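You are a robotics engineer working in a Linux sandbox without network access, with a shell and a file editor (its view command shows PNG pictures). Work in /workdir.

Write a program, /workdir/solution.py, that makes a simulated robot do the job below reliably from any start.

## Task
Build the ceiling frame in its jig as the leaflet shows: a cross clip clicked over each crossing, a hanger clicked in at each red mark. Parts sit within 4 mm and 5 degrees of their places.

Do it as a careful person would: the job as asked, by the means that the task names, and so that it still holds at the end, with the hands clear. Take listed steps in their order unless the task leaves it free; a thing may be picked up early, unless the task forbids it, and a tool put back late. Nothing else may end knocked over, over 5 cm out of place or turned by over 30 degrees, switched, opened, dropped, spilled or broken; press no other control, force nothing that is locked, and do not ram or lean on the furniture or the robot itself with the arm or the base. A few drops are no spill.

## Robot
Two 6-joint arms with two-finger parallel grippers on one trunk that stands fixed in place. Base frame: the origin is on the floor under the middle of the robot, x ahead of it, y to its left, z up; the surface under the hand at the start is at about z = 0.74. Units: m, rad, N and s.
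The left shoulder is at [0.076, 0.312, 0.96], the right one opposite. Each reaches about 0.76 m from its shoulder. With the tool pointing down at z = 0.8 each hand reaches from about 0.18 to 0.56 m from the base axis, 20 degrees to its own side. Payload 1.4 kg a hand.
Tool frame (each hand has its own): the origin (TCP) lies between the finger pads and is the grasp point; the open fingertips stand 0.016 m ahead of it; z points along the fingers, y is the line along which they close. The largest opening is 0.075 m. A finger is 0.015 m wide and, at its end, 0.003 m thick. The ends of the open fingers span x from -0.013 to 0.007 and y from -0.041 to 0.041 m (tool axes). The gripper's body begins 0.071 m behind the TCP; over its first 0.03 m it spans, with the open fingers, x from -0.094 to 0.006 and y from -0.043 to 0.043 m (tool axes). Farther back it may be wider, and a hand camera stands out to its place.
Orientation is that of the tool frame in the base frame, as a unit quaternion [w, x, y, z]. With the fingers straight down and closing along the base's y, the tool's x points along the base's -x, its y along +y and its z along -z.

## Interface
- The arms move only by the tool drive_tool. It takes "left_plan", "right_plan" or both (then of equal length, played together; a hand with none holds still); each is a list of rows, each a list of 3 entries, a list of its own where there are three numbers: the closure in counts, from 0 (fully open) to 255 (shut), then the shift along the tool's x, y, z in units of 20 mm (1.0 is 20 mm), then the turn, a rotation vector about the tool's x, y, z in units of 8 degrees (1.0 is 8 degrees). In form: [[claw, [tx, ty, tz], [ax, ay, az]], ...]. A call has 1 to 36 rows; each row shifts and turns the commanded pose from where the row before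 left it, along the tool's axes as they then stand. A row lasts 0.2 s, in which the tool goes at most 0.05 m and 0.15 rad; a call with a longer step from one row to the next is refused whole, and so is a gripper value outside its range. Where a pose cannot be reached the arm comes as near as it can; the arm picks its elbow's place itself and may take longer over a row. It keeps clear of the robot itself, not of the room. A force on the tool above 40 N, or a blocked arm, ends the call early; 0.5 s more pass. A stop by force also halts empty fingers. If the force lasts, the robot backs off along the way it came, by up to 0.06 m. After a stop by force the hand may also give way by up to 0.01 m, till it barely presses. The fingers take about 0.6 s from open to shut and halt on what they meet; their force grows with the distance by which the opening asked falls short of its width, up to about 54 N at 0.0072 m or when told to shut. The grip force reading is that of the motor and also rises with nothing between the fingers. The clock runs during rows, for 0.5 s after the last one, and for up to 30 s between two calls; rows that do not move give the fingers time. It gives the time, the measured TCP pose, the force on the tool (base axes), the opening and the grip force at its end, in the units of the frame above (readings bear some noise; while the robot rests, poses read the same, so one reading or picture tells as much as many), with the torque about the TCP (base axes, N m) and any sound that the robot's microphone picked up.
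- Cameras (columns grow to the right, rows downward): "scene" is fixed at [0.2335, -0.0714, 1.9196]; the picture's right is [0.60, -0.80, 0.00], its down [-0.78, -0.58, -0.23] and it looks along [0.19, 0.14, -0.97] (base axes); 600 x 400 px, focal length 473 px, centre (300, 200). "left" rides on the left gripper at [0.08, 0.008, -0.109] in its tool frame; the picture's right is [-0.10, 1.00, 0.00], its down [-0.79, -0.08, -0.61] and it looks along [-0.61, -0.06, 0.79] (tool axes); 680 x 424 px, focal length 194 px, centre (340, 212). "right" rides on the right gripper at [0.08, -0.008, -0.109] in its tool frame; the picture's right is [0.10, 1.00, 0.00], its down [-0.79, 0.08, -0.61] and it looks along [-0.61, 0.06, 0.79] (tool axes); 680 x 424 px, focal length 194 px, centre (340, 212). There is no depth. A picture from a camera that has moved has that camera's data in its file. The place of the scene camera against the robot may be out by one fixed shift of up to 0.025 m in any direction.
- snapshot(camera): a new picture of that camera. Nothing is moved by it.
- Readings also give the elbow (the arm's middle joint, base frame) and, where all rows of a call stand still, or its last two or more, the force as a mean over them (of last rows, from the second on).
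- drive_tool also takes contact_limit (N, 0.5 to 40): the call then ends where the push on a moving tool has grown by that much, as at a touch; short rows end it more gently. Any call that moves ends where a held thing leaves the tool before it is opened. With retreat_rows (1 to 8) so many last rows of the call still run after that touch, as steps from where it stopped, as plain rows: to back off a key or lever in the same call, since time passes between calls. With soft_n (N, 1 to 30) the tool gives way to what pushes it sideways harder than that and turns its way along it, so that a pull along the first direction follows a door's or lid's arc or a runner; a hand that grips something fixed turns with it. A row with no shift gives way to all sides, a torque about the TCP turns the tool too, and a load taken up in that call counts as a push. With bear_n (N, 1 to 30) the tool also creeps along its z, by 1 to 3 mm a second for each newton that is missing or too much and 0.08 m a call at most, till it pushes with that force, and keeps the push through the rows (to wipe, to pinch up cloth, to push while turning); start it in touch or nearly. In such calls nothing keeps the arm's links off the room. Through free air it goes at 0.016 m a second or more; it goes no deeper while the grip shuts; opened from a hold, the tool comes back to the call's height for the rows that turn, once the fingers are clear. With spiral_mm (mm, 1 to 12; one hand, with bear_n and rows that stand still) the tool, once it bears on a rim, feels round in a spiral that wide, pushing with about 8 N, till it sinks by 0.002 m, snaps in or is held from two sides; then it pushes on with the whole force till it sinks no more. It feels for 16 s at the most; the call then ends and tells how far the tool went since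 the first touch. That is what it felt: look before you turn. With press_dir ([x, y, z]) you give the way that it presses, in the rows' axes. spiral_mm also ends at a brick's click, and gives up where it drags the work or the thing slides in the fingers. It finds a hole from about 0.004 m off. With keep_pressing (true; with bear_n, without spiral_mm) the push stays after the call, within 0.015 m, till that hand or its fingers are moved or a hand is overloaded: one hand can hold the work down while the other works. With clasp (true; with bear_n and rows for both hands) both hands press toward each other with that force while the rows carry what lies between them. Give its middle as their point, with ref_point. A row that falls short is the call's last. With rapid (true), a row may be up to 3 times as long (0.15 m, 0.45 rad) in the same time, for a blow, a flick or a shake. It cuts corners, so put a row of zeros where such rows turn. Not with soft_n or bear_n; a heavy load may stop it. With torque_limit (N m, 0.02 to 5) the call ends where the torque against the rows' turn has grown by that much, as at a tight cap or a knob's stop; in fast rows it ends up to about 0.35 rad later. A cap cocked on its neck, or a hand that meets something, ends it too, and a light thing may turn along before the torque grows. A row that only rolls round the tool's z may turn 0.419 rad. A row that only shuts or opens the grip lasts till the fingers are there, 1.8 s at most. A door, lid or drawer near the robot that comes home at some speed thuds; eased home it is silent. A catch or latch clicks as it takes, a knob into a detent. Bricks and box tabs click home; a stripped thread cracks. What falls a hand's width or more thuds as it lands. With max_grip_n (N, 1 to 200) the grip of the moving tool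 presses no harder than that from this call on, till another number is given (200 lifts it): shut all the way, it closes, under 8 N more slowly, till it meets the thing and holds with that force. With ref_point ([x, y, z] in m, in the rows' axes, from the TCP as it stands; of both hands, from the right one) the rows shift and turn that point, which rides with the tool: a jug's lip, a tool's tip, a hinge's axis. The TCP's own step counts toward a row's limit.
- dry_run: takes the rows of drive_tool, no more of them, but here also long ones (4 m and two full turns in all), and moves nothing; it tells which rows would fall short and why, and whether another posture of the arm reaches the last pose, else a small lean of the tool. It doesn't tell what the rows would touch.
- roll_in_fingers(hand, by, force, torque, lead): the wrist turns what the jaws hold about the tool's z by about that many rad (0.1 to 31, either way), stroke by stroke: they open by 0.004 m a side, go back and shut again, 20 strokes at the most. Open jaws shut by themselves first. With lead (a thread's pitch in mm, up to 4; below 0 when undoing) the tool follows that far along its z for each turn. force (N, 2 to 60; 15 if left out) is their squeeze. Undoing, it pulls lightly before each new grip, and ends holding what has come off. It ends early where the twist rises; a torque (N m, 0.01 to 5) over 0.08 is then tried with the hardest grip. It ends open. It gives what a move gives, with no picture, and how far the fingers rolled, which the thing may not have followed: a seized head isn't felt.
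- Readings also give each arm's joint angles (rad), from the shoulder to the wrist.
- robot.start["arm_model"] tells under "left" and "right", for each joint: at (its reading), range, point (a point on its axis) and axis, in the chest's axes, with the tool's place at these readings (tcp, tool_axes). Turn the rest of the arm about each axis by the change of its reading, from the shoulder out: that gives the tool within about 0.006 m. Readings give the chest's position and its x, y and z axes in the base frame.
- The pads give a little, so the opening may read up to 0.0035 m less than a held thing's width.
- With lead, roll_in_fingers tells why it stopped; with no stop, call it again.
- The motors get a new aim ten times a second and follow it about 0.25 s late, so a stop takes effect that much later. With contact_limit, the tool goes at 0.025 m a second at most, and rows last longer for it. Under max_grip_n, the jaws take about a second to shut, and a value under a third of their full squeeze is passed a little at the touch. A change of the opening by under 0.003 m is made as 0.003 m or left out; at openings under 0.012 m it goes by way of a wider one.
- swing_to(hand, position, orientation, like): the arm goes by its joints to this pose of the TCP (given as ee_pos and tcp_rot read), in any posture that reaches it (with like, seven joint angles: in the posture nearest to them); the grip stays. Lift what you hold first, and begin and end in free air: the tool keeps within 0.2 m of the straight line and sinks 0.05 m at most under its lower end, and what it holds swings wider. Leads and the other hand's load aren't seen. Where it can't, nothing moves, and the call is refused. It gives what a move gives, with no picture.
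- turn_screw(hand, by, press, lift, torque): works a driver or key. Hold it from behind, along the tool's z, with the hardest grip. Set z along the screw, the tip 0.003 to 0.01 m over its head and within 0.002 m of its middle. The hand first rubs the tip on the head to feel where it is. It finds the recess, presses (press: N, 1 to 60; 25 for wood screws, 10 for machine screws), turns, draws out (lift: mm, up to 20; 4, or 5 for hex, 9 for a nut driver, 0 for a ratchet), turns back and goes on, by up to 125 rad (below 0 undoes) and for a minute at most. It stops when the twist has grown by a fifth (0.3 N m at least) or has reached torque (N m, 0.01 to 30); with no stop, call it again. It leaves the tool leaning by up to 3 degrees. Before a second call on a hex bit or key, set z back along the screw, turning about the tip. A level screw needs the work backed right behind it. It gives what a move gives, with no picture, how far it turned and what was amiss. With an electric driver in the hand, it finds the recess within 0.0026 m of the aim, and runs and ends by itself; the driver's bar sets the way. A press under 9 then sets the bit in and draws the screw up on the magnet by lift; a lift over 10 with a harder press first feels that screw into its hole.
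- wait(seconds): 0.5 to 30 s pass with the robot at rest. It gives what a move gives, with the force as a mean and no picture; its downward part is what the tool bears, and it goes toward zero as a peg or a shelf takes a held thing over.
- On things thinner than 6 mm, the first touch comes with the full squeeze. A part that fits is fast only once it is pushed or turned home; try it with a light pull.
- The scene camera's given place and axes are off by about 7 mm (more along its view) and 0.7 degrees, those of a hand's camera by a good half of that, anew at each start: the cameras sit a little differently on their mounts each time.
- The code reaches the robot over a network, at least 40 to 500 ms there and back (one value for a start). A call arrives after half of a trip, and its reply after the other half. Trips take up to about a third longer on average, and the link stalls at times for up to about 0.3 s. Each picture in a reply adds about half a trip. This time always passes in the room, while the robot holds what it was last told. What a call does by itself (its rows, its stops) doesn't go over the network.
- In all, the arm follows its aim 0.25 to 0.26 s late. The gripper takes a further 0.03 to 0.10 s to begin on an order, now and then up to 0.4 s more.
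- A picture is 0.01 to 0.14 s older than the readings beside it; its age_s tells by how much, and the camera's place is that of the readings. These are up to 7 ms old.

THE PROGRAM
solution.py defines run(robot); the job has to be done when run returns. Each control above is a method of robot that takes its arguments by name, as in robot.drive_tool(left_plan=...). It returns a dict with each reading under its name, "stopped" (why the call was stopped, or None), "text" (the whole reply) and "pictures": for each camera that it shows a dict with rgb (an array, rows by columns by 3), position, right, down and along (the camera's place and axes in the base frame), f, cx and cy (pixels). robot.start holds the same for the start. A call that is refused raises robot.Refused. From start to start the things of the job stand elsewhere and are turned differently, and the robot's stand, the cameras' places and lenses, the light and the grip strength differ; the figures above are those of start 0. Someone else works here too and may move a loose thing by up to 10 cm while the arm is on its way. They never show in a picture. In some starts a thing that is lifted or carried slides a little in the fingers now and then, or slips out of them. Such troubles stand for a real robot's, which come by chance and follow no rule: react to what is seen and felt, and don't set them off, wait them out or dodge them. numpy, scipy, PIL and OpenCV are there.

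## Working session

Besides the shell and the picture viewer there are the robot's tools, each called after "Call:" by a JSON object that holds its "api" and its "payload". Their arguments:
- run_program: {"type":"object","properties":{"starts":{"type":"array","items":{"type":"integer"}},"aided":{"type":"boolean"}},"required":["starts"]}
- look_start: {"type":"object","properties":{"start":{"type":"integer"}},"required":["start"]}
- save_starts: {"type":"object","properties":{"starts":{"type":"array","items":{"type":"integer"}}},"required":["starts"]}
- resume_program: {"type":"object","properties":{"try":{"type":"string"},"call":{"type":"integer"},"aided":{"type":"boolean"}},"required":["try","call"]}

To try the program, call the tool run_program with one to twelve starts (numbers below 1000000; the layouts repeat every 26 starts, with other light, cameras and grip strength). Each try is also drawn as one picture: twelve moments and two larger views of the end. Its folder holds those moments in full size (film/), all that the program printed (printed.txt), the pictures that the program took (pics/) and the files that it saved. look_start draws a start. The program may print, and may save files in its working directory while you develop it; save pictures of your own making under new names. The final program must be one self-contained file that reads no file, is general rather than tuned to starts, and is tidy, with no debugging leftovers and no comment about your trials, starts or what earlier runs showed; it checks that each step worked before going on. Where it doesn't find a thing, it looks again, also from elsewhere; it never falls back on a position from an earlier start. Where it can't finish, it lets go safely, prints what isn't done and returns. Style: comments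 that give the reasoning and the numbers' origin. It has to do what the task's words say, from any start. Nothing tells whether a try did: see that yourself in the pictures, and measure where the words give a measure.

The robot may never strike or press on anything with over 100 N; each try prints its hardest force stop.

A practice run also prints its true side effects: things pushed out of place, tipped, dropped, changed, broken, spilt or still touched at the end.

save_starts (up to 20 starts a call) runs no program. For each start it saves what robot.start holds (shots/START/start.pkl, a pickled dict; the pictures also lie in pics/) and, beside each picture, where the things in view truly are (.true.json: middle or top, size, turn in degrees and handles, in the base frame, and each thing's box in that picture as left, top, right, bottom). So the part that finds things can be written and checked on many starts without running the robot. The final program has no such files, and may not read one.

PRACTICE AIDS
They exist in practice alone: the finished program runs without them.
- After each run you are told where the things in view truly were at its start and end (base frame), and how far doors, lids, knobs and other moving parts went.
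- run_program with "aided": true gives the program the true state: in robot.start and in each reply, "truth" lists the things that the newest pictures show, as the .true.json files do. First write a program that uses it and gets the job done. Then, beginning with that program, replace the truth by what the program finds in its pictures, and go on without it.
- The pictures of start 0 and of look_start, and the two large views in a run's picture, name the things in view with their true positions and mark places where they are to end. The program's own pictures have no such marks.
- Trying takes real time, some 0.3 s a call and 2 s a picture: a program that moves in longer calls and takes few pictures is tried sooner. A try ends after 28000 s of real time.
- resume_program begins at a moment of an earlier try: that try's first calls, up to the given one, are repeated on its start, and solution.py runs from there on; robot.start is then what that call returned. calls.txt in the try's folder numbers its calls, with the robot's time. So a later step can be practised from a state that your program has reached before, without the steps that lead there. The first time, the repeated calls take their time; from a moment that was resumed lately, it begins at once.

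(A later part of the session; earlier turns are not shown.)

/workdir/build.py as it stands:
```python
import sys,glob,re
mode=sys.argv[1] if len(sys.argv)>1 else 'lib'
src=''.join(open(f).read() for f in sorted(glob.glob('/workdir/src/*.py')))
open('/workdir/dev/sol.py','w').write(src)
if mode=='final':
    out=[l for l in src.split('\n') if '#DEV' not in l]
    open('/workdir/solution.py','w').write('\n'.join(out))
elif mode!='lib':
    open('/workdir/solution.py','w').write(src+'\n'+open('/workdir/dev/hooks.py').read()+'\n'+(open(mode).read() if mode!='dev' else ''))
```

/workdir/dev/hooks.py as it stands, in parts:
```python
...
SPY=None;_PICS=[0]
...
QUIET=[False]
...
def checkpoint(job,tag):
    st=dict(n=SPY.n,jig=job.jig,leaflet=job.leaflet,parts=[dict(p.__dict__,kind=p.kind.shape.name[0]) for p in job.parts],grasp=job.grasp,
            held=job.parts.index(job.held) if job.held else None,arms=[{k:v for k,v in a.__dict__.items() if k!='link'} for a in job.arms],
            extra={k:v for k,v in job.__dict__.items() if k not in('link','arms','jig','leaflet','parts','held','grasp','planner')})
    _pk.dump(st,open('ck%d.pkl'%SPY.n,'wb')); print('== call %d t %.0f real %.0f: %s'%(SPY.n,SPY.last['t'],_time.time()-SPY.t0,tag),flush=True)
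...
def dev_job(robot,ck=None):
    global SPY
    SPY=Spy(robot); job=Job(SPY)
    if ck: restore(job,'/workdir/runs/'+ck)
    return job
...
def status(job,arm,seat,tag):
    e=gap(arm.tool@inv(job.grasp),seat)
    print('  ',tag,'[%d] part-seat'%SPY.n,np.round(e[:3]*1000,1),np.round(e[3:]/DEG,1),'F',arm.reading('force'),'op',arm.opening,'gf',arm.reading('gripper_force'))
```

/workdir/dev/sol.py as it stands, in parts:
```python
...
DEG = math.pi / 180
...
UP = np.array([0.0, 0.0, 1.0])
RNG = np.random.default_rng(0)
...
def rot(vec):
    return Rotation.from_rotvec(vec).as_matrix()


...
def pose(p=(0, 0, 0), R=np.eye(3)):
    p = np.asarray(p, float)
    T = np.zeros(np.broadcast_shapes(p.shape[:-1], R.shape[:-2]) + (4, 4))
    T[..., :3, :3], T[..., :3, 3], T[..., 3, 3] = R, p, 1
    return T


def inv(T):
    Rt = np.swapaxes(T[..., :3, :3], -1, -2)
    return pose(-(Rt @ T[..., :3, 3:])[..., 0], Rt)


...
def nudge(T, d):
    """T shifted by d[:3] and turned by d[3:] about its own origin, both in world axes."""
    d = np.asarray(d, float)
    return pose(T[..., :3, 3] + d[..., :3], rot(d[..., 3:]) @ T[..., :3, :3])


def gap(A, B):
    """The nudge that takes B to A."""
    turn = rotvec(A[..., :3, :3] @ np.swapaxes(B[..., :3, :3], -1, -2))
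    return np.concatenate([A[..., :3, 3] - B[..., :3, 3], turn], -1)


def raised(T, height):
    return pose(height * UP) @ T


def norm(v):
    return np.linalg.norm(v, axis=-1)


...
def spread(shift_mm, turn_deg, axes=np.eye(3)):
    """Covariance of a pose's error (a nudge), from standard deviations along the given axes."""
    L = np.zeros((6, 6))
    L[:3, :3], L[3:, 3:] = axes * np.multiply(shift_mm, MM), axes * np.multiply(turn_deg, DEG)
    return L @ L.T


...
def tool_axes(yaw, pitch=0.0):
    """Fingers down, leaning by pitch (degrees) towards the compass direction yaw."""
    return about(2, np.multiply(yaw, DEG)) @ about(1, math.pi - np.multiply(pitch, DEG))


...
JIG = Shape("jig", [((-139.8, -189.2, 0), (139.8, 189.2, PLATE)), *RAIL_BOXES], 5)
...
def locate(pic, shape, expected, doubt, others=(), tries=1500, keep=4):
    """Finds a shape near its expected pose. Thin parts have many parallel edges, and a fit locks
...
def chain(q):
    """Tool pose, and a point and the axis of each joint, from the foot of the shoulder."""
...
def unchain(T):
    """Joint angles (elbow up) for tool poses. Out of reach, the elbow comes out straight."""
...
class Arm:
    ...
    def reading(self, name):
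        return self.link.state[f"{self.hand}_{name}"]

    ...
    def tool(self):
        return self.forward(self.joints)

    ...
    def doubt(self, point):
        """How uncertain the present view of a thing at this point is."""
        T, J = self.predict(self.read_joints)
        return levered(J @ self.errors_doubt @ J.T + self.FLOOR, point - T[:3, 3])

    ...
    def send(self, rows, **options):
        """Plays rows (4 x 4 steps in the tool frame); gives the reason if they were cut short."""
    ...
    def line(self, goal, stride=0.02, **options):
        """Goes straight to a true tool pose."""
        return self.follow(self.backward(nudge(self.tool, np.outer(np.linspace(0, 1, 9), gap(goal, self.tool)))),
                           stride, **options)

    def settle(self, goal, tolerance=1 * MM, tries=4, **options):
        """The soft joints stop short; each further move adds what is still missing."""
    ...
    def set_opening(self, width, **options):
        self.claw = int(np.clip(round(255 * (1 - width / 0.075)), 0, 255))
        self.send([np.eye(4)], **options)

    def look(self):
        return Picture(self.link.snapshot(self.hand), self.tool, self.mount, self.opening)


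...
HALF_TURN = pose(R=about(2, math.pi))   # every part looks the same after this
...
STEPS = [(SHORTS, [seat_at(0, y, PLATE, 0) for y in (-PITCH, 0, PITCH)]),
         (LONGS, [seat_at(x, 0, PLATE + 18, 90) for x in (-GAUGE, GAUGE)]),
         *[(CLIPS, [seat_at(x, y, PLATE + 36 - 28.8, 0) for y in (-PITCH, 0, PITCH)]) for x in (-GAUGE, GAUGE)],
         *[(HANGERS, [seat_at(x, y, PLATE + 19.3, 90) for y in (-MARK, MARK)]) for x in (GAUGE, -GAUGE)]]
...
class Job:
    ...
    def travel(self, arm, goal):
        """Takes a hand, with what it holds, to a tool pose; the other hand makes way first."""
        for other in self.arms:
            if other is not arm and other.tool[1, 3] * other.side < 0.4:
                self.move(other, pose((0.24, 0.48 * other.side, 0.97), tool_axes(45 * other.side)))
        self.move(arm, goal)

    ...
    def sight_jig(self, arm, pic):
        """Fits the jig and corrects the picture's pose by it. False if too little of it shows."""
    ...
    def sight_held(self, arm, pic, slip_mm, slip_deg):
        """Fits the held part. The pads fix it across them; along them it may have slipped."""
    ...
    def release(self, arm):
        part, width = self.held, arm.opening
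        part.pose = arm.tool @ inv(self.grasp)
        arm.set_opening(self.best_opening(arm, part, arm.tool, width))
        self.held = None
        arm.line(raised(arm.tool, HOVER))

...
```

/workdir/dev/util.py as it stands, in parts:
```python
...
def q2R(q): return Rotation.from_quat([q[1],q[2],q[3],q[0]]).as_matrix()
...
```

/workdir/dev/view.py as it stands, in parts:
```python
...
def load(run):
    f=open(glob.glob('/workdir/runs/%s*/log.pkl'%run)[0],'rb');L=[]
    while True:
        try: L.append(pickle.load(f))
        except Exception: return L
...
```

View /workdir/start0/pics/000_scene.png

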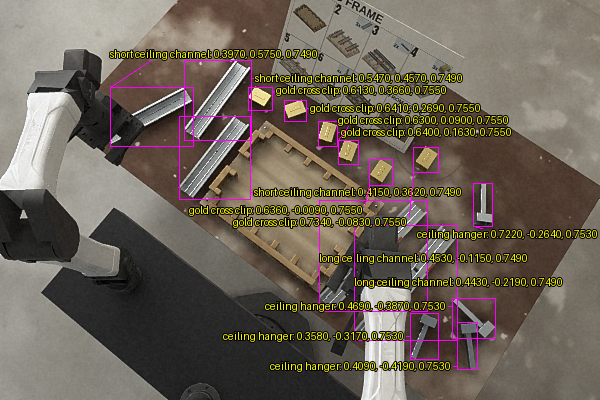

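```bash
cd /workdir; cat > dev/t_fric.py <<'E'
from view import *
L=load(sys.argv[1])
st=pickle.load(open('/workdir/shots/23/start.pkl','rb'))
def P(o,h): return pose(np.array(o[h+'_ee_pos'])-[0.06,0.3*(1 if h=='left' else -1),0.96],q2R(o[h+'_tcp_rot']))
cmd={h:P(st,h) for h in('left','right')}
last={h:unchain(cmd[h]) for h in cmd}; lastr=dict(last)
lo,hi=int(sys.argv[2]),int(sys.argv[3])
for r in L:
    if r[0]=='call' and r[2]=='drive_tool':
        for h in cmd:
            if h+'_plan' in r[3]:
                for c,t,a in r[3][h+'_plan']: cmd[h]=cmd[h]@pose(np.array(t)*.02,rot(np.array(a)*8*DEG))
                qc=unchain(cmd[h]); qr=unchain(P(r[4],h))
                if lo<=r[1]<=hi:
                    f=lambda v:' '.join('%6.1f'%x for x in v)
                    print('%3d %s %2d'%(r[1],h[0],len(r[3][h+'_plan'])),'dc',f((qc-last[h])*1000),'| dr',f((qr-lastr[h])*1000),'| e',f((qc-qr)*1000),r[4]['stopped'] or '')
                last[h]=qc; lastr[h]=qr
E
cd dev; python t_fric.py 007 38 112
```

```text
 38 l  1 dc    0.0    0.0    0.0    0.0    0.0    0.0 | dr   -1.2   -0.3    1.8    0.3   -0.7    4.5 | e   -3.6   -4.7    5.0    0.6   -1.6   -2.5 
 39 l  9 dc -654.2  229.5  275.8 -507.6   -5.8  -13.8 | dr -654.7  214.2  277.1 -498.7   -6.8  -14.8 | e   -3.2   10.6    3.7   -8.3   -0.7   -1.4 
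 41 l  1 dc   -0.0   37.4   31.7  -67.2    2.8   12.0 | dr   -1.6   46.1   23.8  -63.8    1.6    6.4 | e   -1.5    1.9   11.6  -11.6    0.5    4.2 
 42 l  1 dc    1.6   -9.3    8.5   -3.4    1.2    5.6 | dr   -0.2   -1.4   14.8   -7.5   -2.4    1.8 | e    0.3   -6.0    5.2   -7.5    4.1    8.0 
 43 l  1 dc    1.8   -8.0   -6.3    4.2    3.7    3.7 | dr   -0.0   -8.2   -3.6    2.0    2.8    7.9 | e    2.2   -5.8    2.6   -5.4    5.0    3.9 
 45 l  1 dc    2.9   44.4   13.6  -58.9    2.6   -3.3 | dr    4.4   34.0    7.4  -53.0    5.0    0.2 | e    0.7    4.6    8.8  -11.3    2.6    0.3 
 46 l  1 dc   -1.4   18.8    8.3  -16.5   -2.4   -3.3 | dr   -0.0   17.3   13.3  -22.7   -0.6    0.1 | e   -0.7    6.1    3.8   -5.2    0.8   -3.1 
 47 l  1 dc    0.0    0.0    0.0    0.0    0.0    0.0 | dr   -1.0    2.3    1.9   -2.4   -2.2   -2.9 | e    0.3    3.8    1.9   -2.7    3.0   -0.1 
 48 l  2 dc    0.3  -94.2  -31.2  124.9    0.0    0.3 | dr    0.8  -80.0  -24.6  113.0    3.4    0.9 | e   -0.2  -10.4   -4.7    9.2   -0.3   -0.7 
 50 l 10 dc -616.0  279.8 -515.0  231.6  -12.4 -603.6 | dr -614.1  266.9 -511.9  237.0   -9.5 -604.1 | e   -2.1    2.5   -7.8    3.8   -3.2   -0.2 
 52 l  1 dc   -1.5   31.0    6.5  -28.9    2.4    2.0 | dr   -2.8   28.5    3.7  -27.7    0.2   -2.7 | e   -0.8    5.0   -5.0    2.6   -1.0    4.5 
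 53 l  1 dc    1.1    2.6    2.8   -1.3    2.2    4.6 | dr    1.9    3.2    5.2   -4.9    2.2    9.9 | e   -1.5    4.4   -7.4    6.2   -1.0   -0.8 
 54 l  1 dc   -0.7   -0.6   -2.4    3.6    0.0   -5.3 | dr   -1.9    0.1   -0.2    0.1   -0.0   -1.9 | e   -0.4    3.7   -9.6    9.8   -1.0   -4.2 
 56 l  1 dc   -1.8   -1.8   -2.9    2.4   -0.7   -5.3 | dr    0.0    0.9   -1.8    2.5    0.9   -8.0 | e   -2.3    1.0  -10.7    9.7   -2.6   -1.5 
 57 l  1 dc   -1.9   -2.8   -1.1   -0.1   -1.7    2.7 | dr    0.2   -0.6   -8.3    7.2   -1.0    0.2 | e   -4.4   -1.2   -3.4    2.4   -3.3    1.0 
 58 l  1 dc   -2.1   -2.3    7.3   -7.3   -0.6    2.5 | dr   -2.0    0.1    0.8   -2.6   -1.0    2.0 | e   -4.4   -3.6    3.1   -2.3   -2.9    1.6 
 60 l  1 dc    0.0    5.7    3.0   -8.8    0.0    0.0 | dr    0.7    3.2    0.5   -3.6   -0.0   -1.3 | e   -5.1   -1.0    5.7   -7.4   -2.9    2.9 
 61 l  1 dc    0.0    5.8    2.9   -8.7    0.0    0.0 | dr   -0.3    4.3   -0.7   -4.6    1.7    1.7 | e   -4.8    0.5    9.3  -11.5   -4.6    1.2 
 62 l  1 dc    0.0    5.9    2.8   -8.7    0.0    0.0 | dr   -1.1   -0.6    2.5   -3.7   -1.0   -1.1 | e   -3.7    7.0    9.6  -16.5   -3.6    2.4 
 63 l  1 dc    0.0    6.0    2.7   -8.6    0.0    0.0 | dr   -0.1    0.6    1.1   -1.7    0.0    2.0 | e   -3.5   12.3   11.1  -23.4   -3.6    0.4 
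 64 l  1 dc    0.0    6.1    2.5   -8.6    0.0    0.0 | dr   -1.2    2.8   -2.1    2.1   -0.7   -1.2 | e   -2.3   15.6   15.7  -34.0   -2.9    1.6 
 65 l  1 dc    0.0    6.2    2.3   -8.5    0.0    0.0 | dr    0.4    4.1    5.9  -10.1    0.0    0.4 | e   -2.7   17.7   12.1  -32.4   -2.9    1.2 
 66 l  1 dc    0.0    6.2    2.2   -8.4    0.0    0.0 | dr   -0.5    4.6    3.7   -6.5    1.0   -0.5 | e   -2.2   19.3   10.6  -34.3   -3.9    1.7 
 68 l  1 dc    0.0    0.0    0.0    0.0    0.0    0.0 | dr   -0.5   11.3   13.3  -27.1   -3.8   -0.5 | e   -1.7    8.0   -2.7   -7.3   -0.1    2.2 
 69 l  2 dc   -0.0  -67.6  -34.5  101.9    0.0   -0.0 | dr   -0.0  -49.2  -37.8   91.5    0.3   -0.0 | e   -1.7  -10.4    0.7    3.1   -0.4    2.2 
 71 l  1 dc    0.0    0.0    0.0    0.0    0.0    0.0 | dr   -0.7   -2.5    1.2   -3.2   -0.3   -0.7 | e   -1.0   -7.9   -0.5    6.2   -0.1    2.9 
 72 l 17 dc 1314.6 -181.6  314.4 -226.3  -87.3 -262.2 | dr 1311.8 -194.3  303.0 -209.3  -85.9 -256.2 | e    1.7    4.8   10.9  -10.8   -1.5   -3.1 
 74 l  2 dc   -3.4   26.6   51.6  -78.1  -16.4   -9.7 | dr    1.8   27.5   55.1  -80.1  -14.8  -12.9 | e   -3.6    3.8    7.5   -8.7   -3.2    0.1 
 75 l  1 dc   -5.3   -1.8   -2.6    2.0   -1.6    3.2 | dr   -4.1    0.2    1.7   -3.7   -0.0    3.0 | e   -4.7    1.8    3.2   -3.0   -4.8    0.2 
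 76 l  1 dc   -1.2   -2.0   -4.3    5.7   -1.6    0.1 | dr    0.2   -0.2    0.4   -0.2    0.0    0.2 | e   -6.1    0.0   -1.4    2.9   -6.4    0.1 
 77 l  1 dc   -1.4   -1.7   -4.7    5.9   -1.7   -0.1 | dr   -4.8   -0.1   -0.0    0.3   -2.2    1.0 | e   -2.7   -1.6   -6.1    8.5   -5.9   -0.9 
 79 l  1 dc   -0.9   38.4   12.6  -50.5   -2.7   -3.2 | dr    1.4   32.0    4.7  -38.9   -2.0    0.2 | e   -5.0    4.8    1.7   -3.1   -6.6   -4.4 
 80 l  1 dc   -2.5   14.4    9.4  -21.1   -0.7   -3.6 | dr   -2.4   13.6    9.4  -20.8   -0.1   -1.1 | e   -5.1    5.5    1.7   -3.5   -7.1   -6.8 
 81 l  1 dc    0.0    0.0    0.0    0.0    0.0    0.0 | dr   -2.2    0.1    2.7   -2.5   -4.4   -3.3 | e   -2.9    5.5   -1.0   -0.9   -2.7   -3.5 
 82 l  2 dc   -0.2  -82.1  -33.2  115.2   -0.0   -0.2 | dr   -2.8  -67.1  -27.4  110.8    0.1   -2.2 | e   -0.3   -9.5   -6.8    3.4   -2.9   -1.5 
 84 l 21 dc -1533.3  410.3 -749.1  336.9    9.5   35.7 | dr -1532.7  404.6 -762.7  347.5    7.8   29.2 | e   -0.9   -3.9    6.8   -7.1   -1.2    5.0 
 86 l  1 dc   -3.1    5.8   23.8  -36.3   15.6    0.9 | dr   -0.7    2.2   36.3  -45.6   10.3    5.0 | e   -3.3   -0.3   -5.7    2.2    4.2    0.9 
 87 l  1 dc   -2.4    3.4  -12.1    9.1    5.3   -4.1 | dr   -2.0    7.0  -13.0   10.4    6.7   -2.6 | e   -3.6   -4.0   -4.8    0.9    2.8   -0.6 
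 88 l  1 dc   -0.3   -3.7    0.9   -1.4   -1.4   -1.5 | dr   -0.9    0.6   -9.2    5.7   -2.8    1.4 | e   -3.1   -8.3    5.3   -6.2    4.1   -3.6 
 90 l  1 dc   -3.6    1.5   -2.1    4.1   -3.2   -3.4 | dr   -3.2   -1.4    1.0   -2.3   -0.2   -1.1 | e   -3.5   -5.3    2.2    0.2    1.2   -5.9 
 91 l  1 dc   -0.4    2.9   -3.0    6.4   -2.9   -2.3 | dr    1.5    0.8    0.3    6.0    1.4   -0.9 | e   -5.4   -3.2   -1.1    0.6   -3.0   -7.4 
 92 l  1 dc   -1.9    2.2   -3.4    0.5   -4.3   -1.5 | dr   -0.1    0.3   -0.7    0.3   -0.0   -0.1 | e   -7.1   -1.3   -3.9    0.7   -7.3   -8.7 
 94 l  1 dc   -0.1    0.3    0.3   -3.3   -2.6   -1.1 | dr   -4.1    3.6  -10.7    4.4   -6.0   -1.7 | e   -3.1   -4.6    7.1   -7.0   -4.0   -8.2 
 95 l  1 dc    4.1   -3.4   11.0   -7.8    3.4    0.5 | dr    2.2   -0.9   18.9  -15.1    2.8   -2.1 | e   -1.2   -7.1   -0.8    0.4   -3.4   -5.6 
 96 l  1 dc    1.8   -2.5   -7.9    7.4    0.6    2.6 | dr    0.6   -0.2   -1.3    2.9   -1.5   -1.4 | e   -0.0   -9.3   -7.4    4.8   -1.3   -1.7 
 98 l  1 dc    3.5   -1.4   -8.9    3.8    1.3    3.6 | dr    2.3   -0.7   -6.5    4.2    0.3    2.4 | e    1.2  -10.0   -9.8    4.5   -0.4   -0.5 
 99 l  1 dc    1.2   -0.7   -2.3   -0.4    1.0    1.2 | dr   -0.1   -2.2   -8.1    4.7    0.1    0.1 | e    2.4   -8.4   -4.0   -0.7    0.5    0.5 
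100 l  1 dc    1.3    1.6    5.8   -5.1    0.9    1.0 | dr    1.0    1.4   -1.4   -0.1    0.1    1.0 | e    2.7   -8.2    3.2   -5.7    1.3    0.6 
102 l  1 dc    3.3    1.6    4.9    0.2    3.3    3.5 | dr    3.2    1.2    7.2   -2.9    0.2    0.9 | e    2.9   -7.8    0.9   -2.6    4.4    3.1 
103 l  1 dc   -0.0    4.4    4.0   -8.4   -0.0   -0.0 | dr    0.9   -0.9   10.8  -12.8    0.1    1.0 | e    2.0   -2.5   -5.9    1.9    4.2    2.1 
104 l  1 dc   -0.0    4.5    3.9   -8.4   -0.0   -0.0 | dr   -0.1    0.6   -1.7   -4.6   -2.7    0.3 | e    2.0    1.4   -0.3   -2.0    7.0    1.7 
105 l  1 dc   -0.0    4.5    3.9   -8.3   -0.0   -0.0 | dr    0.6    0.7    5.4  -13.1    1.5   -1.2 | e    1.3    5.2   -1.9    2.8    5.5    2.9 
106 l  1 dc   -0.0    4.5    3.9   -8.4   -0.0   -0.0 | dr   -0.2    0.1    1.0   -2.5   -1.4   -0.0 | e    1.5    9.6    1.0   -3.1    6.9    2.9 
107 l  1 dc   -0.0    4.6    3.7   -8.3   -0.0   -0.0 | dr   -0.1    0.3    1.9   -5.2    0.1    2.1 | e    1.6   13.9    2.9   -6.1    6.8    0.8 
108 l  1 dc   -0.0    4.6    3.6   -8.2   -0.0   -0.0 | dr    0.4    2.0   -2.6    2.0   -1.4    0.4 | e    1.1   16.5    9.1  -16.4    8.2    0.3 
109 l  1 dc   -0.0    4.8    3.4   -8.1   -0.0   -0.0 | dr    0.1    0.5   -0.5    0.0    0.0    0.1 | e    1.0   20.8   13.0  -24.5    8.2    0.1 
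111 l  1 dc    0.0    0.0    0.0    0.0    0.0    0.0 | dr   -1.4   16.4    5.0   -5.7   -1.6    0.0 | e    2.3    4.5    8.0  -18.9    9.8    0.1 
112 l  2 dc    0.7  -51.7  -46.2   97.9    0.1    0.7 | dr    1.9  -40.1  -37.1   81.3    1.6    1.6 | e    1.1   -7.1   -1.2   -2.3    8.3   -0.8 
```

```bash
cd /workdir; cat > dev/x2.py <<'E'
def down(arm): return (arm.tool[:3,:3].T@-UP).tolist()
def seen(job,a,seat,tag):
    p=job.held; pic=a.look(); p.pose=pic.tool@inv(job.grasp); job.sight_jig(a,pic); job.sight_held(a,pic,1.5,3)
    e=gap(p.pose,seat); print('   seen',tag,e[:3]*1000,e[3:]/DEG); return e
def run(robot):
    QUIET[0]=True
    job=dev_job(robot,'007_start23/ck140.pkl'); p=job.held; a=job.arms[1] if job.arms[1].opening<.06 and job.arms[1].reading('gripper_force')>20 else job.arms[0]
    seat=min((job.jig@s@h for s in STEPS[0][1] for h in(np.eye(4),HALF_TURN)),key=lambda S:norm(gap(S,p.pose)))
    for off in ((0.003,0,0),(0,0.003,0),(-.002,-.002,0)):
        a.settle(pose(off)@raised(seat,.014)@job.grasp)
        seen(job,a,seat,'before'); t=SPY.last['t']
        a.send([np.eye(4)]*2,bear_n=6,spiral_mm=8,press_dir=down(a)); status(job,a,seat,'spiral %.1f s'%(SPY.last['t']-t))
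        seen(job,a,seat,'after')
        a.line(raised(a.tool,.03)); seen(job,a,seat,'lifted')
    for off in ((0.003,0,0),(0,0.003,0),(-.002,-.002,0),(0,0,0)):
        a.settle(pose(off)@raised(seat,.014)@job.grasp)
        seen(job,a,seat,'before'); t=SPY.last['t']
        k=np.arange(37); r=np.minimum(np.minimum(k,36-k)/4,1)
        d=np.c_[.005*r*np.cos(k*1.1),.005*r*np.sin(k*1.1),-k*.0005,0*k,0*k,1.2*DEG*r*np.sin(k*.7)]
        T=nudge(a.tool@inv(job.grasp),d)@job.grasp
        a.send(inv(T[:-1])@T[1:]); status(job,a,seat,'shake %.1f s'%(SPY.last['t']-t))
        e=seen(job,a,seat,'after')
        if off==(0,0,0): break
        a.line(raised(a.tool,.03)); seen(job,a,seat,'lifted')
    job.release(a); p.seat=seat; checkpoint(job,'placed')
E
python build.py dev/x2.py; ls runs/007_start23 | head -30; tail -3 runs/007_start23/calls.txt | cut -c1-200
```

```text
calls.txt
ck102.pkl
ck113.pkl
ck140.pkl
ck151.pkl
ck176.pkl
ck187.pkl
ck211.pkl
ck222.pkl
ck37.pkl
ck59.pkl
ck70.pkl
film
film.png
log.pkl
pics
printed.txt
solution.py
220 224.4 s drive_tool
221 225.4 s drive_tool
222 225.6 s snapshot
```

Call:
{"api": "resume_program", "payload": {"try": "007_start23", "call": 140}}

```text
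start 23: the program ran to its end; ended at 252 s after 55 calls; force stops 0; side effects: none; picture: runs/008_start23/film.png
truly, at the start (base frame, m): short ceiling channel middle [0.362, 0.318, 0.749], turned 1.0 degrees; short ceiling channel middle [0.566, 0.396, 0.749], turned -178.0 degrees; short ceiling channel middle [0.346, 0.536, 0.749], turned 90.0 degrees; long ceiling channel middle [0.389, -0.179, 0.749], turned 0.0 degrees; long ceiling channel middle [0.423, -0.276, 0.749], turned 1.0 degrees; gold cross clip middle [0.59, 0.269, 0.755], turned -175.0 degrees; gold cross clip middle [0.581, 0.194, 0.755], turned 102.0 degrees; gold cross clip middle [0.586, 0.116, 0.755], turned -173.0 degrees; gold cross clip middle [0.596, 0.042, 0.755], turned 30.0 degrees; gold cross clip middle [0.594, -0.078, 0.755], turned -9.0 degrees; gold cross clip middle [0.615, -0.18, 0.755], turned 102.0 degrees; ceiling hanger middle [0.272, -0.421, 0.753], turned -135.0 degrees; ceiling hanger middle [0.341, -0.41, 0.753], turned -110.0 degrees; ceiling hanger middle [0.419, -0.386, 0.753], turned -85.0 degrees; ceiling hanger middle [0.515, -0.457, 0.753], turned -98.0 degrees
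truly, at the end (base frame, m): short ceiling channel middle [0.385, 0.075, 0.761], turned 0.0 degrees; short ceiling channel middle [0.386, 0.199, 0.761], turned -180.0 degrees; short ceiling channel middle [0.392, -0.05, 0.767], turned 0.0 degrees; long ceiling channel middle [0.389, -0.179, 0.749], turned 0.0 degrees; long ceiling channel middle [0.423, -0.276, 0.749], turned 1.0 degrees; gold cross clip middle [0.59, 0.269, 0.755], turned -175.0 degrees; gold cross clip middle [0.581, 0.194, 0.755], turned 102.0 degrees; gold cross clip middle [0.586, 0.116, 0.755], turned -173.0 degrees; gold cross clip middle [0.596, 0.042, 0.755], turned 30.0 degrees; gold cross clip middle [0.594, -0.078, 0.755], turned -9.0 degrees; gold cross clip middle [0.615, -0.18, 0.755], turned 102.0 degrees; ceiling hanger middle [0.272, -0.421, 0.753], turned -135.0 degrees; ceiling hanger middle [0.341, -0.41, 0.753], turned -110.0 degrees; ceiling hanger middle [0.419, -0.386, 0.753], turned -85.0 degrees; ceiling hanger middle [0.515, -0.457, 0.753], turned -98.0 degrees; leaflet middle [0.769, 0.075, 0.873], turned -90.0 degrees
   seen before [ 5.17 -0.31 13.87] [-0.03  0.05 -0.15]
   [144] the left tool went since the first touch: [0.0037, -0.0017, -0.0034]
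   spiral 18.2 s [144] part-seat [13.8 -5.9  6.1] [ 1.5 -4.9 -0.9] F [3.0, 5.2, 5.8] op 0.0466 gf 54.3
   seen after [14.03 -2.96  6.77] [ 1.83 -2.82 -0.78]
   seen lifted [-14.34  -7.44  19.31] [ 0.52  2.3  -1.79]
   seen before [-1.85  2.01 13.25] [-0.07  0.37 -0.42]
   [152] the left tool went since the first touch: [-0.0002, -0.0013, -0.008] | stopped in row 2 (left hand): it sank and bears again, or is held from two sides; the commanded pose is now the measured one
   spiral 4.6 s [152] part-seat [-2.7  0.8  0.1] [-0.3  0.7  0.1] F [-0.7, 0.2, -0.1] op 0.0466 gf 53.7
   seen after [-0.96  0.56  0.14] [-0.54 -0.23 -0.05]
   seen lifted [-5.41  2.   24.99] [-0.35  0.7  -0.03]
   seen before [-2.3  -2.23 12.84] [ 0.24  0.49 -0.03]
   [160] the left tool went since the first touch: [-0.0005, 0.0017, -0.005]
   spiral 18.0 s [160] part-seat [-0.4 -0.3  3.8] [ 0.2  0.1 -0.3] F [-3.7, 1.0, 5.9] op 0.0466 gf 54.8
   seen after [-0.73 -1.14  4.66] [-0.32 -2.47 -0.38]
   seen lifted [ 1.96 -1.52 22.58] [-0.32 -2.48 -0.4 ]
   seen before [ 5.56 -0.41 14.1 ] [-0.15  0.2  -0.17]
   shake 8.2 s [168] part-seat [17.5 -2.3  5.8] [-0.3 -2.3 -0.4] F [0.2, 1.0, 5.8] op 0.0466 gf 54.1
   seen after [18.1  -2.53  5.99] [-0.29 -3.01 -0.48]
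   seen lifted [ 5.64  0.43 22.46] [ 0.24 -0.53 -0.37]
   seen before [ 2.76  1.67 14.58] [-0.17 -0.28 -0.12]
   shake 8.2 s [177] part-seat [0.1 1.5 0.6] [-0.3  0.6  0.1] F [-1.7, -0.6, 3.3] op 0.0466 gf 54.5
   seen after [0.03 0.57 0.14] [-0.42 -0.14 -0.15]
   seen lifted [ 1.18  0.79 24.24] [-0.04 -0.55 -0.06]
   seen before [-1.98 -0.5  13.91] [ 0.03  0.07 -0.  ]
   shake 8.1 s [184] part-seat [-2.2 -1.  -0. ] [ 0.4 -0.  -0.1] F [-2.0, -0.1, 3.9] op 0.0466 gf 54.1
   seen after [-0.99 -0.62  0.45] [ 0.15 -0.25 -0.04]
   seen lifted [-3.75  0.25 20.11] [ 0.43  0.47 -0.04]
   seen before [-2.09 -0.44 12.93] [ 0.04  0.38 -0.1 ]
   shake 8.3 s [192] part-seat [-1.8 -0.9  0.5] [ 0.3  0.3 -0.1] F [-2.0, 0.4, 2.7] op 0.0466 gf 54.2
   seen after [-0.74 -0.66  0.88] [-0.02  0.05 -0.07]
== call 195 t 252 real 240: placed
```

```bash
cd /workdir/dev; cat > t_stiff.py <<'E'
from view import *
import glob
for run,start in (('007',23),):
  L=load(run)
  st=pickle.load(open('/workdir/shots/%d/start.pkl'%start,'rb'))
  def P(o,h): return pose(np.array(o[h+'_ee_pos'])-[0.06,0.3*(1 if h=='left' else -1),0.96],q2R(o[h+'_tcp_rot']))
  cmd={h:P(st,h) for h in('left','right')}
  D={h:[] for h in cmd}
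  for r in L:
    if r[0]=='call' and r[2]=='drive_tool':
        for h in cmd:
            if h+'_plan' in r[3]:
                for c,t,a in r[3][h+'_plan']: cmd[h]=cmd[h]@pose(np.array(t)*.02,rot(np.array(a)*8*DEG))
                if r[4]['stopped']: print('stop',r[1])
                qc=unchain(cmd[h]); qr=unchain(P(r[4],h)); T,pts,ax=chain(qr)
                F=np.array(r[4][h+'_force']); M=np.array(r[4][h+'_torque'])
                tau=((np.cross(T[:3,3]-pts,F)+M)*ax).sum(1)
                D[h].append(np.r_[qc-qr,tau,qr])
  for h in D:
    A=np.array(D[h]); print(h,len(A))
    for j in range(6):
        X=np.c_[A[:,j],np.ones(len(A))]; c=np.linalg.lstsq(X,-A[:,6+j],rcond=None)[0]
        print(j,'k',c,'resid',np.std(X@c+A[:,6+j]).round(3),'sd tau',A[:,6+j].std().round(3),'sd e',(A[:,j].std()*1000).round(1))
import matplotlib; 
E
python t_stiff.py 2>&1 | grep -v -i "matplotlib\|Traceback\|File\|\^"
```

```text
left 97
0 k [0.54 0.01] resid 0.226 sd tau 0.226 sd e 2.6
1 k [60.79 -0.07] resid 0.423 sd tau 0.645 sd e 8.0
2 k [35.   -0.15] resid 0.526 sd tau 0.569 sd e 6.2
3 k [ 2.93 -0.06] resid 0.349 sd tau 0.35 sd e 9.8
4 k [0.79 0.01] resid 0.098 sd tau 0.098 sd e 4.2
5 k [ 1.08 -0.  ] resid 0.042 sd tau 0.042 sd e 3.6
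right 62
0 k [ 0.86 -0.02] resid 0.249 sd tau 0.249 sd e 2.6
1 k [41.13 -0.08] resid 0.704 sd tau 0.785 sd e 8.4
2 k [27.06  0.13] resid 0.693 sd tau 0.741 sd e 9.7
3 k [-8.72  0.06] resid 0.506 sd tau 0.514 sd e 9.7
4 k [9.38 0.01] resid 0.098 sd tau 0.113 sd e 6.1
5 k [-0.66 -0.  ] resid 0.053 sd tau 0.053 sd e 3.5
```

```bash
cd /workdir/dev; cat >> t_stiff.py <<'E'
E
sed -i 's/^import matplotlib.*//' t_stiff.py; sed -i 's/D\[h\].append(np.r_\[qc-qr,tau,qr\])/D[h].append(np.r_[qc-qr,tau,qr]); (np.abs(qc-qr).max()>.017 or 50<r[1]<60) and print(r[1],h[0],np.round((qc-qr)*1000),"tau",tau,"F",F,"M",M)/' t_stiff.py; python t_stiff.py | head -50; python - <<'E'
import pickle
st=pickle.load(open('/workdir/shots/23/start.pkl','rb')); print(st.keys()); print(st['arm_model']['left'])
E
```

```text
52 l [-1.  5. -5.  3. -1.  5.] tau [ 0.35  0.09 -0.62 -0.61 -0.16 -0.02] F [ 2.5 -0.7 -1.3] M [0.02 0.02 0.  ]
53 l [-2.  4. -7.  6. -1. -1.] tau [-0.21  0.02 -0.01  0.01  0.09 -0.06] F [-0.2 -0.6  0. ] M [0.03 0.03 0.03]
54 l [ -0.   4. -10.  10.  -1.  -4.] tau [ 0.21  0.16 -0.01 -0.11 -0.14  0.04] F [ 0.6  0.3 -0.6] M [ 0.03 -0.02 -0.02]
56 l [ -2.   1. -11.  10.  -3.  -1.] tau [-0.03  0.2   0.25  0.11 -0.02  0.02] F [-0.5  0.3 -0.3] M [ 0.   -0.02 -0.01]
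57 l [-4. -1. -3.  2. -3.  1.] tau [-0.07  0.62  0.83  0.43  0.    0.07] F [-1.6  1.  -0.8] M [-0.02  0.01 -0.03]
58 l [-4. -4.  3. -2. -3.  2.] tau [ 0.31  0.46  0.44  0.15 -0.14  0.03] F [-0.3  1.1 -0.9] M [-0.02 -0.02  0.02]
63 l [ -4.  12.  11. -23.  -4.   0.] tau [-0.06 -0.7  -0.13  0.05 -0.06 -0.02] F [-1.3  0.6  1.6] M [-0.07 -0.36  0.05]
64 l [ -2.  16.  16. -34.  -3.   2.] tau [-0.35 -1.34 -0.39  0.16  0.02  0.01] F [-1.8  0.2  3.4] M [-0.02 -0.39  0.  ]
65 l [ -3.  18.  12. -32.  -3.   1.] tau [-0.06 -0.81  0.26  0.48 -0.08  0.05] F [-2.6  1.6  2.7] M [-0.05 -0.37  0.02]
66 l [ -2.  19.  11. -34.  -4.   2.] tau [ 0.05 -1.46 -0.6  -0.   -0.09 -0.06] F [-1.   0.6  3.4] M [-0.06 -0.43  0.09]
109 l [  1.  21.  13. -25.   8.   0.] tau [-0.25 -2.17 -1.17 -0.12 -0.14  0.02] F [-0.5 -0.2  4.4] M [ 0.09 -0.33 -0.01]
111 l [  2.   4.   8. -19.  10.   0.] tau [-0.21 -0.27  0.2   0.38  0.09  0.01] F [-1.3  0.7  1.2] M [0.02 0.02 0.02]
144 l [ -2.  14.   3. -18.  -2.   1.] tau [-0.29 -0.82  0.19  0.29  0.07  0.05] F [-2.9  0.2  3.1] M [-0.04 -0.32 -0.06]
145 l [ -1.  14.   5. -23.  -0.   4.] tau [-0.52 -0.99 -0.32 -0.    0.18 -0.04] F [-1.8 -1.   3. ] M [-0.02 -0.28 -0.01]
146 l [ -1.  17.   6. -30.  -1.   2.] tau [-0.3  -1.48 -0.4   0.34  0.27 -0.05] F [-2.  -0.3  5.7] M [-0.12  0.07  0.  ]
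147 l [ -1.  25.   9. -40.  -1.   2.] tau [ 0.22 -1.83 -0.51  0.4   0.04 -0.01] F [-1.9  1.2  7. ] M [-0.14  0.08  0.02]
161 r [  3.  -9. -19.  21.   2.   3.] tau [ 0.4   0.56  0.29 -0.09 -0.17  0.02] F [-0.4  1.  -1.8] M [ 0.02 -0.03  0.03]
177 r [  1.  -5. -17.  13.   2.  -2.] tau [-0.31  1.08  1.34  0.84  0.05  0.07] F [-1.5 -3.4 -1.2] M [ 0.01 -0.01  0.  ]
204 r [  1. -18.   0.  -4.  -3.  -9.] tau [ 0.42  0.13 -0.52 -0.79 -0.07 -0.05] F [ 2.   3.2 -1.2] M [-0.11  0.01 -0.04]
208 r [  4.   2. -32.  11.   3.   1.] tau [-0.11  0.87  0.63  0.28  0.06  0.02] F [-0.6 -0.9 -1.4] M [-0.01 -0.03  0.  ]
209 r [  2.   7. -24.   7.   1.   1.] tau [-0.1   1.26  1.14  0.74  0.01  0.08] F [-1.9 -2.2 -1.6] M [0.01 0.01 0.01]
210 r [  1.   4. -22.   8.   1.   3.] tau [-0.18  0.91  0.78  0.47  0.02  0.04] F [-1.  -1.5 -1.2] M [0.01 0.03 0.01]
215 r [ -1.  -3.  15. -25. -11.   1.] tau [ 0.74 -1.41 -1.29 -0.78  0.02 -0.04] F [1.6 3.7 1.9] M [-0.3  -0.06 -0.06]
216 r [ -2.   3.  10. -24. -15.   0.] tau [ 0.4  -1.65 -1.22 -0.49  0.22 -0.04] F [1.4 2.6 2.8] M [-0.42 -0.06 -0.06]
217 r [ -3.  17.  -9. -16. -19.  -0.] tau [ 0.07 -1.63 -1.27 -0.55  0.32 -0.09] F [2.1 2.4 2.7] M [-0.43 -0.04 -0.04]
218 r [ -2.  16.   2. -25. -21.  -1.] tau [-0.06 -2.6  -1.12  0.31  0.38 -0.01] F [-0.5 -0.6  5.7] M [-0.4  -0.07 -0.02]
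220 r [ -4.  17.   1. -26. -24.  -1.] tau [-0.24 -0.23 -0.2  -0.12  0.06 -0.06] F [0.7 0.  0.3] M [0.01 0.02 0.03]
221 r [ -4.  16. -39.  27.  -4.  -1.] tau [-0.22 -0.08 -0.32 -0.41  0.07 -0.05] F [ 1.4  0.9 -0.3] M [ 0.01 -0.02 -0.02]
left 97
0 k [0.54 0.01] resid 0.226 sd tau 0.226 sd e 2.6
1 k [60.79 -0.07] resid 0.423 sd tau 0.645 sd e 8.0
2 k [35.   -0.15] resid 0.526 sd tau 0.569 sd e 6.2
3 k [ 2.93 -0.06] resid 0.349 sd tau 0.35 sd e 9.8
4 k [0.79 0.01] resid 0.098 sd tau 0.098 sd e 4.2
5 k [ 1.08 -0.  ] resid 0.042 sd tau 0.042 sd e 3.6
right 62
0 k [ 0.86 -0.02] resid 0.249 sd tau 0.249 sd e 2.6
1 k [41.13 -0.08] resid 0.704 sd tau 0.785 sd e 8.4
2 k [27.06  0.13] resid 0.693 sd tau 0.741 sd e 9.7
3 k [-8.72  0.06] resid 0.506 sd tau 0.514 sd e 9.7
4 k [9.38 0.01] resid 0.098 sd tau 0.113 sd e 6.1
5 k [-0.66 -0.  ] resid 0.053 sd tau 0.053 sd e 3.5
dict_keys(['stopped', 'text', 't', 'left_ee_pos', 'left_tcp_rot', 'left_force', 'left_torque', 'left_opening', 'left_gripper_force', 'left_joint angles', 'left_elbow', 'right_ee_pos', 'right_tcp_rot', 'right_force', 'right_torque', 'right_opening', 'right_gripper_force', 'right_joint angles', 'right_elbow', 'chest position', 'chest axes', 'pictures', 'arm_model'])
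{'at': [-0.55693, 0.08063, 0.0, 1.59122, 1.4556, 1.58214, -0.55484], 'range': [[-2.58309, 3.01942], [-1.53589, 2.05949], [0.0, 0.0], [0.03491, 3.05433], [-1.53589, 1.53589], [0.03491, 3.10669], [-2.05949, 2.05949]], 'point': [[0.06, 0.3, -0.0409], [0.077, 0.3106, 0.0], [0.077, 0.3106, 0.0], [0.095, 0.3218, 0.2631], [0.3071, 0.4538, 0.2981], [0.3415, 0.4753, 0.2247], [0.3082, 0.455, 0.1888]], 'axis': [[0.0, 0.0, -1.0], [-0.5286, 0.8489, 0.0], [0.0, 0.0, 0.0], [-0.5286, 0.8489, 0.0], [-0.5286, 0.8489, 0.0], [0.8488, 0.5285, 0.014], [-0.0059, -0.0171, 0.9998]], 'slides': [False, False, False, False, False, False, False], 'tcp': [0.2649, 0.4572, 0.0576], 'tool_axes': [[-1.0, -0.0021, -0.0059], [-0.0022, 0.9999, 0.0171], [0.0059, 0.0171, -0.9998]]}
```

```bash
cd /workdir; cat > dev/x3.py <<'E'
K=np.array([80,80,80,10,10,10.])
def play(a,Q,**o):
    T=chain(np.array([a.aimed,*Q]))[0]; a.aimed=Q[-1]; return a.send(inv(T[:-1])@T[1:],**o)
def pressq(q,F):
    T,p,ax=chain(q); return (np.cross(T[:3,3]-p,F)*ax).sum(-1)/K
def run(robot):
    QUIET[0]=True
    job=dev_job(robot,'008_start23/ck195.pkl'); a=job.arms[0]
    A=np.array([9,14,14,-14,9,9])*1e-3
    pats={'none':[0],'bias':[-1.2,-1.2,-.6,0],'fade1':[1.3,-1.1,.9,-.75,.6,-.45,.3,0],'fade2':[1.1,1.1,-.9,-.9,.75,.75,-.6,-.6,.45,.45,0]}
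    for where in ((0.0,0.06),(0.06,-0.06)):
      job.travel(a,job.jig@pose((*where,0.08),tool_axes(-30)))
      for name,pat in pats.items():
        a.aimed=a.read_joints; play(a,[a.aimed+A*c for c in pat]); q0=a.read_joints; a.aimed=q0; T0=chain(q0)[0]; E=[]
        for k in range(8):
            goal=nudge(T0,np.r_[RNG.normal(size=3)*.0015,RNG.normal(size=3)*.005]); q=unchain(goal)
            play(a,[q+A*c for c in pat]); E.append(gap(chain(a.read_joints)[0],goal))
        E=np.array(E); print(where,name,'sd',E[:,:3].std(0)*1000,E[:,3:].std(0)/DEG,'mean',E[:,:3].mean(0)*1000)
    a.set_opening(0)
    for where in ((0.0,0.0625),(0.06,-0.0625)):
      job.travel(a,job.jig@pose((*where,0.0116+0.016+.012),tool_axes(-30)))
      a.line(raised(a.tool,-.016),.004); q0=a.read_joints; a.aimed=q0; T0=chain(q0)[0]; print('q',q0)
      for F in (3,6,9,12,15,18,21,24,15,8,0):
        st=play(a,list(np.linspace(a.aimed,q0+pressq(q0,-F*UP),5)[1:]))
        e=gap(chain(a.read_joints)[0],T0); print(F,'moved',e[:3]*1000,e[3:]/DEG,'dq',(a.read_joints-q0)*1000,'F',a.reading('force'),a.reading('torque'))
        if st: break
        if F in(3,24): pic=a.look(); t0=pic.tool; m=locate(pic,JIG,job.jig,a.doubt(job.jig[:3,3])+spread(3,1),[p.body for p in job.parts]); e=gap(job.jig@inv(m.pose)@t0,t0); print('  vision',m.score,e[:3]*1000,e[3:]/DEG)
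      a.line(raised(a.tool,.04))
E
python build.py dev/x3.py
```

```text
(no output)
```

Call:
{"api": "resume_program", "payload": {"try": "008_start23", "call": 195}}

```text
start 23: the program ran to its end; ended at 433 s after 107 calls; force stops 0; side effects: none; picture: runs/009_start23/film.png
truly, at the start (base frame, m): short ceiling channel middle [0.362, 0.318, 0.749], turned 1.0 degrees; short ceiling channel middle [0.566, 0.396, 0.749], turned -178.0 degrees; short ceiling channel middle [0.346, 0.536, 0.749], turned 90.0 degrees; long ceiling channel middle [0.389, -0.179, 0.749], turned 0.0 degrees; long ceiling channel middle [0.423, -0.276, 0.749], turned 1.0 degrees; gold cross clip middle [0.59, 0.269, 0.755], turned -175.0 degrees; gold cross clip middle [0.581, 0.194, 0.755], turned 102.0 degrees; gold cross clip middle [0.586, 0.116, 0.755], turned -173.0 degrees; gold cross clip middle [0.596, 0.042, 0.755], turned 30.0 degrees; gold cross clip middle [0.594, -0.078, 0.755], turned -9.0 degrees; gold cross clip middle [0.615, -0.18, 0.755], turned 102.0 degrees; ceiling hanger middle [0.272, -0.421, 0.753], turned -135.0 degrees; ceiling hanger middle [0.341, -0.41, 0.753], turned -110.0 degrees; ceiling hanger middle [0.419, -0.386, 0.753], turned -85.0 degrees; ceiling hanger middle [0.515, -0.457, 0.753], turned -98.0 degrees
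truly, at the end (base frame, m): short ceiling channel middle [0.385, 0.075, 0.761], turned 0.0 degrees; short ceiling channel middle [0.386, 0.199, 0.761], turned -180.0 degrees; short ceiling channel middle [0.392, -0.05, 0.767], turned 0.0 degrees; long ceiling channel middle [0.389, -0.179, 0.749], turned 0.0 degrees; long ceiling channel middle [0.423, -0.276, 0.749], turned 1.0 degrees; gold cross clip middle [0.59, 0.269, 0.755], turned -175.0 degrees; gold cross clip middle [0.581, 0.194, 0.755], turned 102.0 degrees; gold cross clip middle [0.586, 0.116, 0.755], turned -173.0 degrees; gold cross clip middle [0.596, 0.042, 0.755], turned 30.0 degrees; gold cross clip middle [0.594, -0.078, 0.755], turned -9.0 degrees; gold cross clip middle [0.615, -0.18, 0.755], turned 102.0 degrees; ceiling hanger middle [0.272, -0.421, 0.753], turned -135.0 degrees; ceiling hanger middle [0.341, -0.41, 0.753], turned -110.0 degrees; ceiling hanger middle [0.419, -0.386, 0.753], turned -85.0 degrees; ceiling hanger middle [0.515, -0.457, 0.753], turned -98.0 degrees; leaflet middle [0.769, 0.075, 0.873], turned -90.0 degrees
 moved [-0.8 -0.6 -4.6] [0.02 0.47 0.1 ] dq [-0.59 14.95 -4.24 -3.29  3.46 -2.51] F [1.3, -0.4, 13.8] [0.08, 0.1, 0.02]
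18 moved [-1.  -0.3 -5.1] [ 0.13  0.44 -0.01] dq [-1.16 15.4  -2.57 -5.    1.5  -1.13] F [0.9, -0.8, 17.5] [0.02, 0.09, -0.02]
21 moved [-1.3 -0.7 -5.4] [ 0.05  0.58 -0.01] dq [-1.41 17.12 -4.05 -3.66  3.84 -1.4 ] F [0.8, -0.8, 19.7] [0.05, 0.09, 0.02]
24 moved [-1.3 -0.7 -5.7] [ 0.13  0.44 -0.01] dq [-2.38 16.49 -1.67 -7.01  1.46 -2.34] F [0.7, -0.9, 21.2] [0.08, 0.12, 0.01]
  vision 0.7569748472667163 [1.12 0.08 2.62] [ 0.09 -0.21 -0.04]
15 moved [-0.8 -0.5 -4.5] [ 0.16  0.55 -0.01] dq [-1.21 16.54 -7.28  0.53  1.89 -1.17] F [-0.2, -0.2, 13.0] [0.03, 0.1, 0.03]
8 moved [-0.8 -1.1 -3.6] [ 0.02  0.47 -0.01] dq [-1.87 13.45 -6.31  0.28  3.44 -1.88] F [1.6, -0.8, 8.8] [0.05, 0.08, -0.02]
0 moved [-0.  -0.2 -2.6] [ 0.02  0.47 -0.01] dq [ 1.   12.18 -8.79  4.09  3.54  0.99] F [0.5, -1.7, 1.7] [0.05, 0.03, 0.03]
q [-0.63  1.24  0.68  1.18  0.02 -0.07]
3 moved [-0.9  0.8 -7.5] [0.35 0.38 0.03] dq [-0.08 16.4  -1.66 -5.82 -1.04 -0.55] F [3.8, -3.2, 2.1] [0.04, 0.04, 0.0]
  vision 0.7880281222978843 [-0.1   2.61  0.19] [ 0.13 -0.4   0.12]
6 moved [-1.2  0.6 -8.1] [0.35 0.38 0.03] dq [-0.73 15.97  1.6  -8.66 -1.07 -1.19] F [2.8, -1.0, 5.3] [0.0, 0.06, -0.03]
9 moved [-1.5  1.2 -9.1] [0.63 0.53 0.03] dq [-0.91 22.94 -7.69 -1.21 -3.45 -1.29] F [-2.9, 1.8, 6.7] [0.02, 0.02, -0.06]
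12 moved [-1.4  0.8 -9.2] [0.57 0.31 0.03] dq [ -1.85  17.68   2.68 -10.09  -4.86  -2.23] F [3.2, -2.6, 10.7] [0.05, 0.09, 0.02]
15 moved [-0.6  2.1 -9.8] [0.52 0.57 0.14] dq [ 2.24 23.87 -6.82 -3.68 -1.5  -0.1 ] F [1.9, -2.7, 13.2] [0.07, 0.09, 0.0]
18 moved [ -1.2   1.3 -10.4] [0.6  0.42 0.14] dq [-0.48 21.82 -0.54 -9.14 -4.15 -2.79] F [1.6, -1.4, 15.9] [0.05, 0.16, -0.05]
21 moved [ -1.    1.6 -11.6] [0.66 0.64 0.14] dq [  0.64  31.31 -14.21  -1.19  -2.74  -1.66] F [2.8, -0.9, 18.7] [0.05, 0.09, 0.01]
24 moved [ -1.    2.  -11.8] [0.6  0.43 0.25] dq [  0.97  21.15   6.41 -15.42  -4.13  -3.25] F [2.8, -1.4, 21.9] [0.08, 0.13, -0.02]
  vision 0.8035635657588885 [-0.02  1.5   4.38] [-0.27 -0.72 -0.08]
15 moved [-0.5  2.  -9.9] [0.63 0.53 0.14] dq [  1.6   26.73 -12.08  -0.59  -3.4   -0.7 ] F [3.7, -1.8, 13.3] [0.02, 0.13, 0.01]
8 moved [-1.   1.1 -8.5] [0.63 0.53 0.14] dq [ -0.34  26.36 -16.94   4.6   -3.46  -2.65] F [2.1, -1.0, 6.3] [0.03, 0.05, 0.0]
0 moved [-1.4  1.9 -5.2] [0.52 0.57 0.14] dq [ 1.03 14.19 -5.8   4.97 -1.54 -1.31] F [-3.2, 2.7, 0.0] [-0.03, -0.03, -0.02]
```

```bash
cd /workdir; head -16 runs/009_start23/printed.txt
```

```text
(0.0, 0.06) none sd [1.37 0.61 0.89] [0.2  0.22 0.07] mean [-0.92 -0.49 -0.8 ]
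(0.0, 0.06) bias sd [0.56 0.73 0.83] [0.13 0.15 0.09] mean [0.51 0.03 0.82]
(0.0, 0.06) fade1 sd [0.55 0.61 0.69] [0.13 0.1  0.06] mean [ 0.34 -0.26 -0.21]
(0.0, 0.06) fade2 sd [0.33 0.63 0.81] [0.04 0.14 0.09] mean [-0.26  0.5   0.16]
(0.06, -0.06) none sd [1.49 0.68 2.28] [0.26 0.43 0.16] mean [-1.44  1.61 -3.23]
(0.06, -0.06) bias sd [0.73 0.85 1.79] [0.16 0.26 0.11] mean [-0.82  0.73 -2.81]
(0.06, -0.06) fade1 sd [0.67 0.79 1.72] [0.22 0.14 0.09] mean [ 0.23  0.86 -1.04]
(0.06, -0.06) fade2 sd [1.19 0.55 2.1 ] [0.17 0.27 0.09] mean [-0.16 -2.01 -0.26]
q [-0.48  0.73  1.69  0.68  0.02  0.09]
3 moved [ 0.1  0.2 -3.3] [-0.05  0.25 -0.01] dq [ 1.67 10.17 -2.3  -4.3   2.8   1.65] F [0.8, -1.3, 3.3] [0.04, -0.03, 0.02]
  vision 0.7530113007648539 [-0.23 -0.55  0.32] [ 0.23 -0.05 -0.06]
6 moved [-0.3 -0.3 -3.7] [ 0.1   0.33 -0.  ] dq [-0.52 12.61 -4.5  -2.23  1.14 -0.5 ] F [2.1, -1.2, 6.0] [0.02, 0.06, 0.01]
9 moved [-1.1 -1.8 -3.6] [-0.01  0.36 -0.12] dq [-4.09 12.   -3.93 -2.62  2.99 -2.19] F [0.8, -1.1, 8.5] [0.0, 0.07, 0.0]
12 moved [-0.6 -0.4 -4.3] [-0.01  0.36 -0.01] dq [-0.28 12.93 -2.25 -5.18  3.11 -0.29] F [0.5, -0.3, 12.2] [0.05, 0.11, 0.04]
15 moved [-0.8 -0.6 -4.6] [0.02 0.47 0.1 ] dq [-0.59 14.95 -4.24 -3.29  3.46 -2.51] F [1.3, -0.4, 13.8] [0.08, 0.1, 0.02]
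18 moved [-1.  -0.3 -5.1] [ 0.13  0.44 -0.01] dq [-1.16 15.4  -2.57 -5.    1.5  -1.13] F [0.9, -0.8, 17.5] [0.02, 0.09, -0.02]
```

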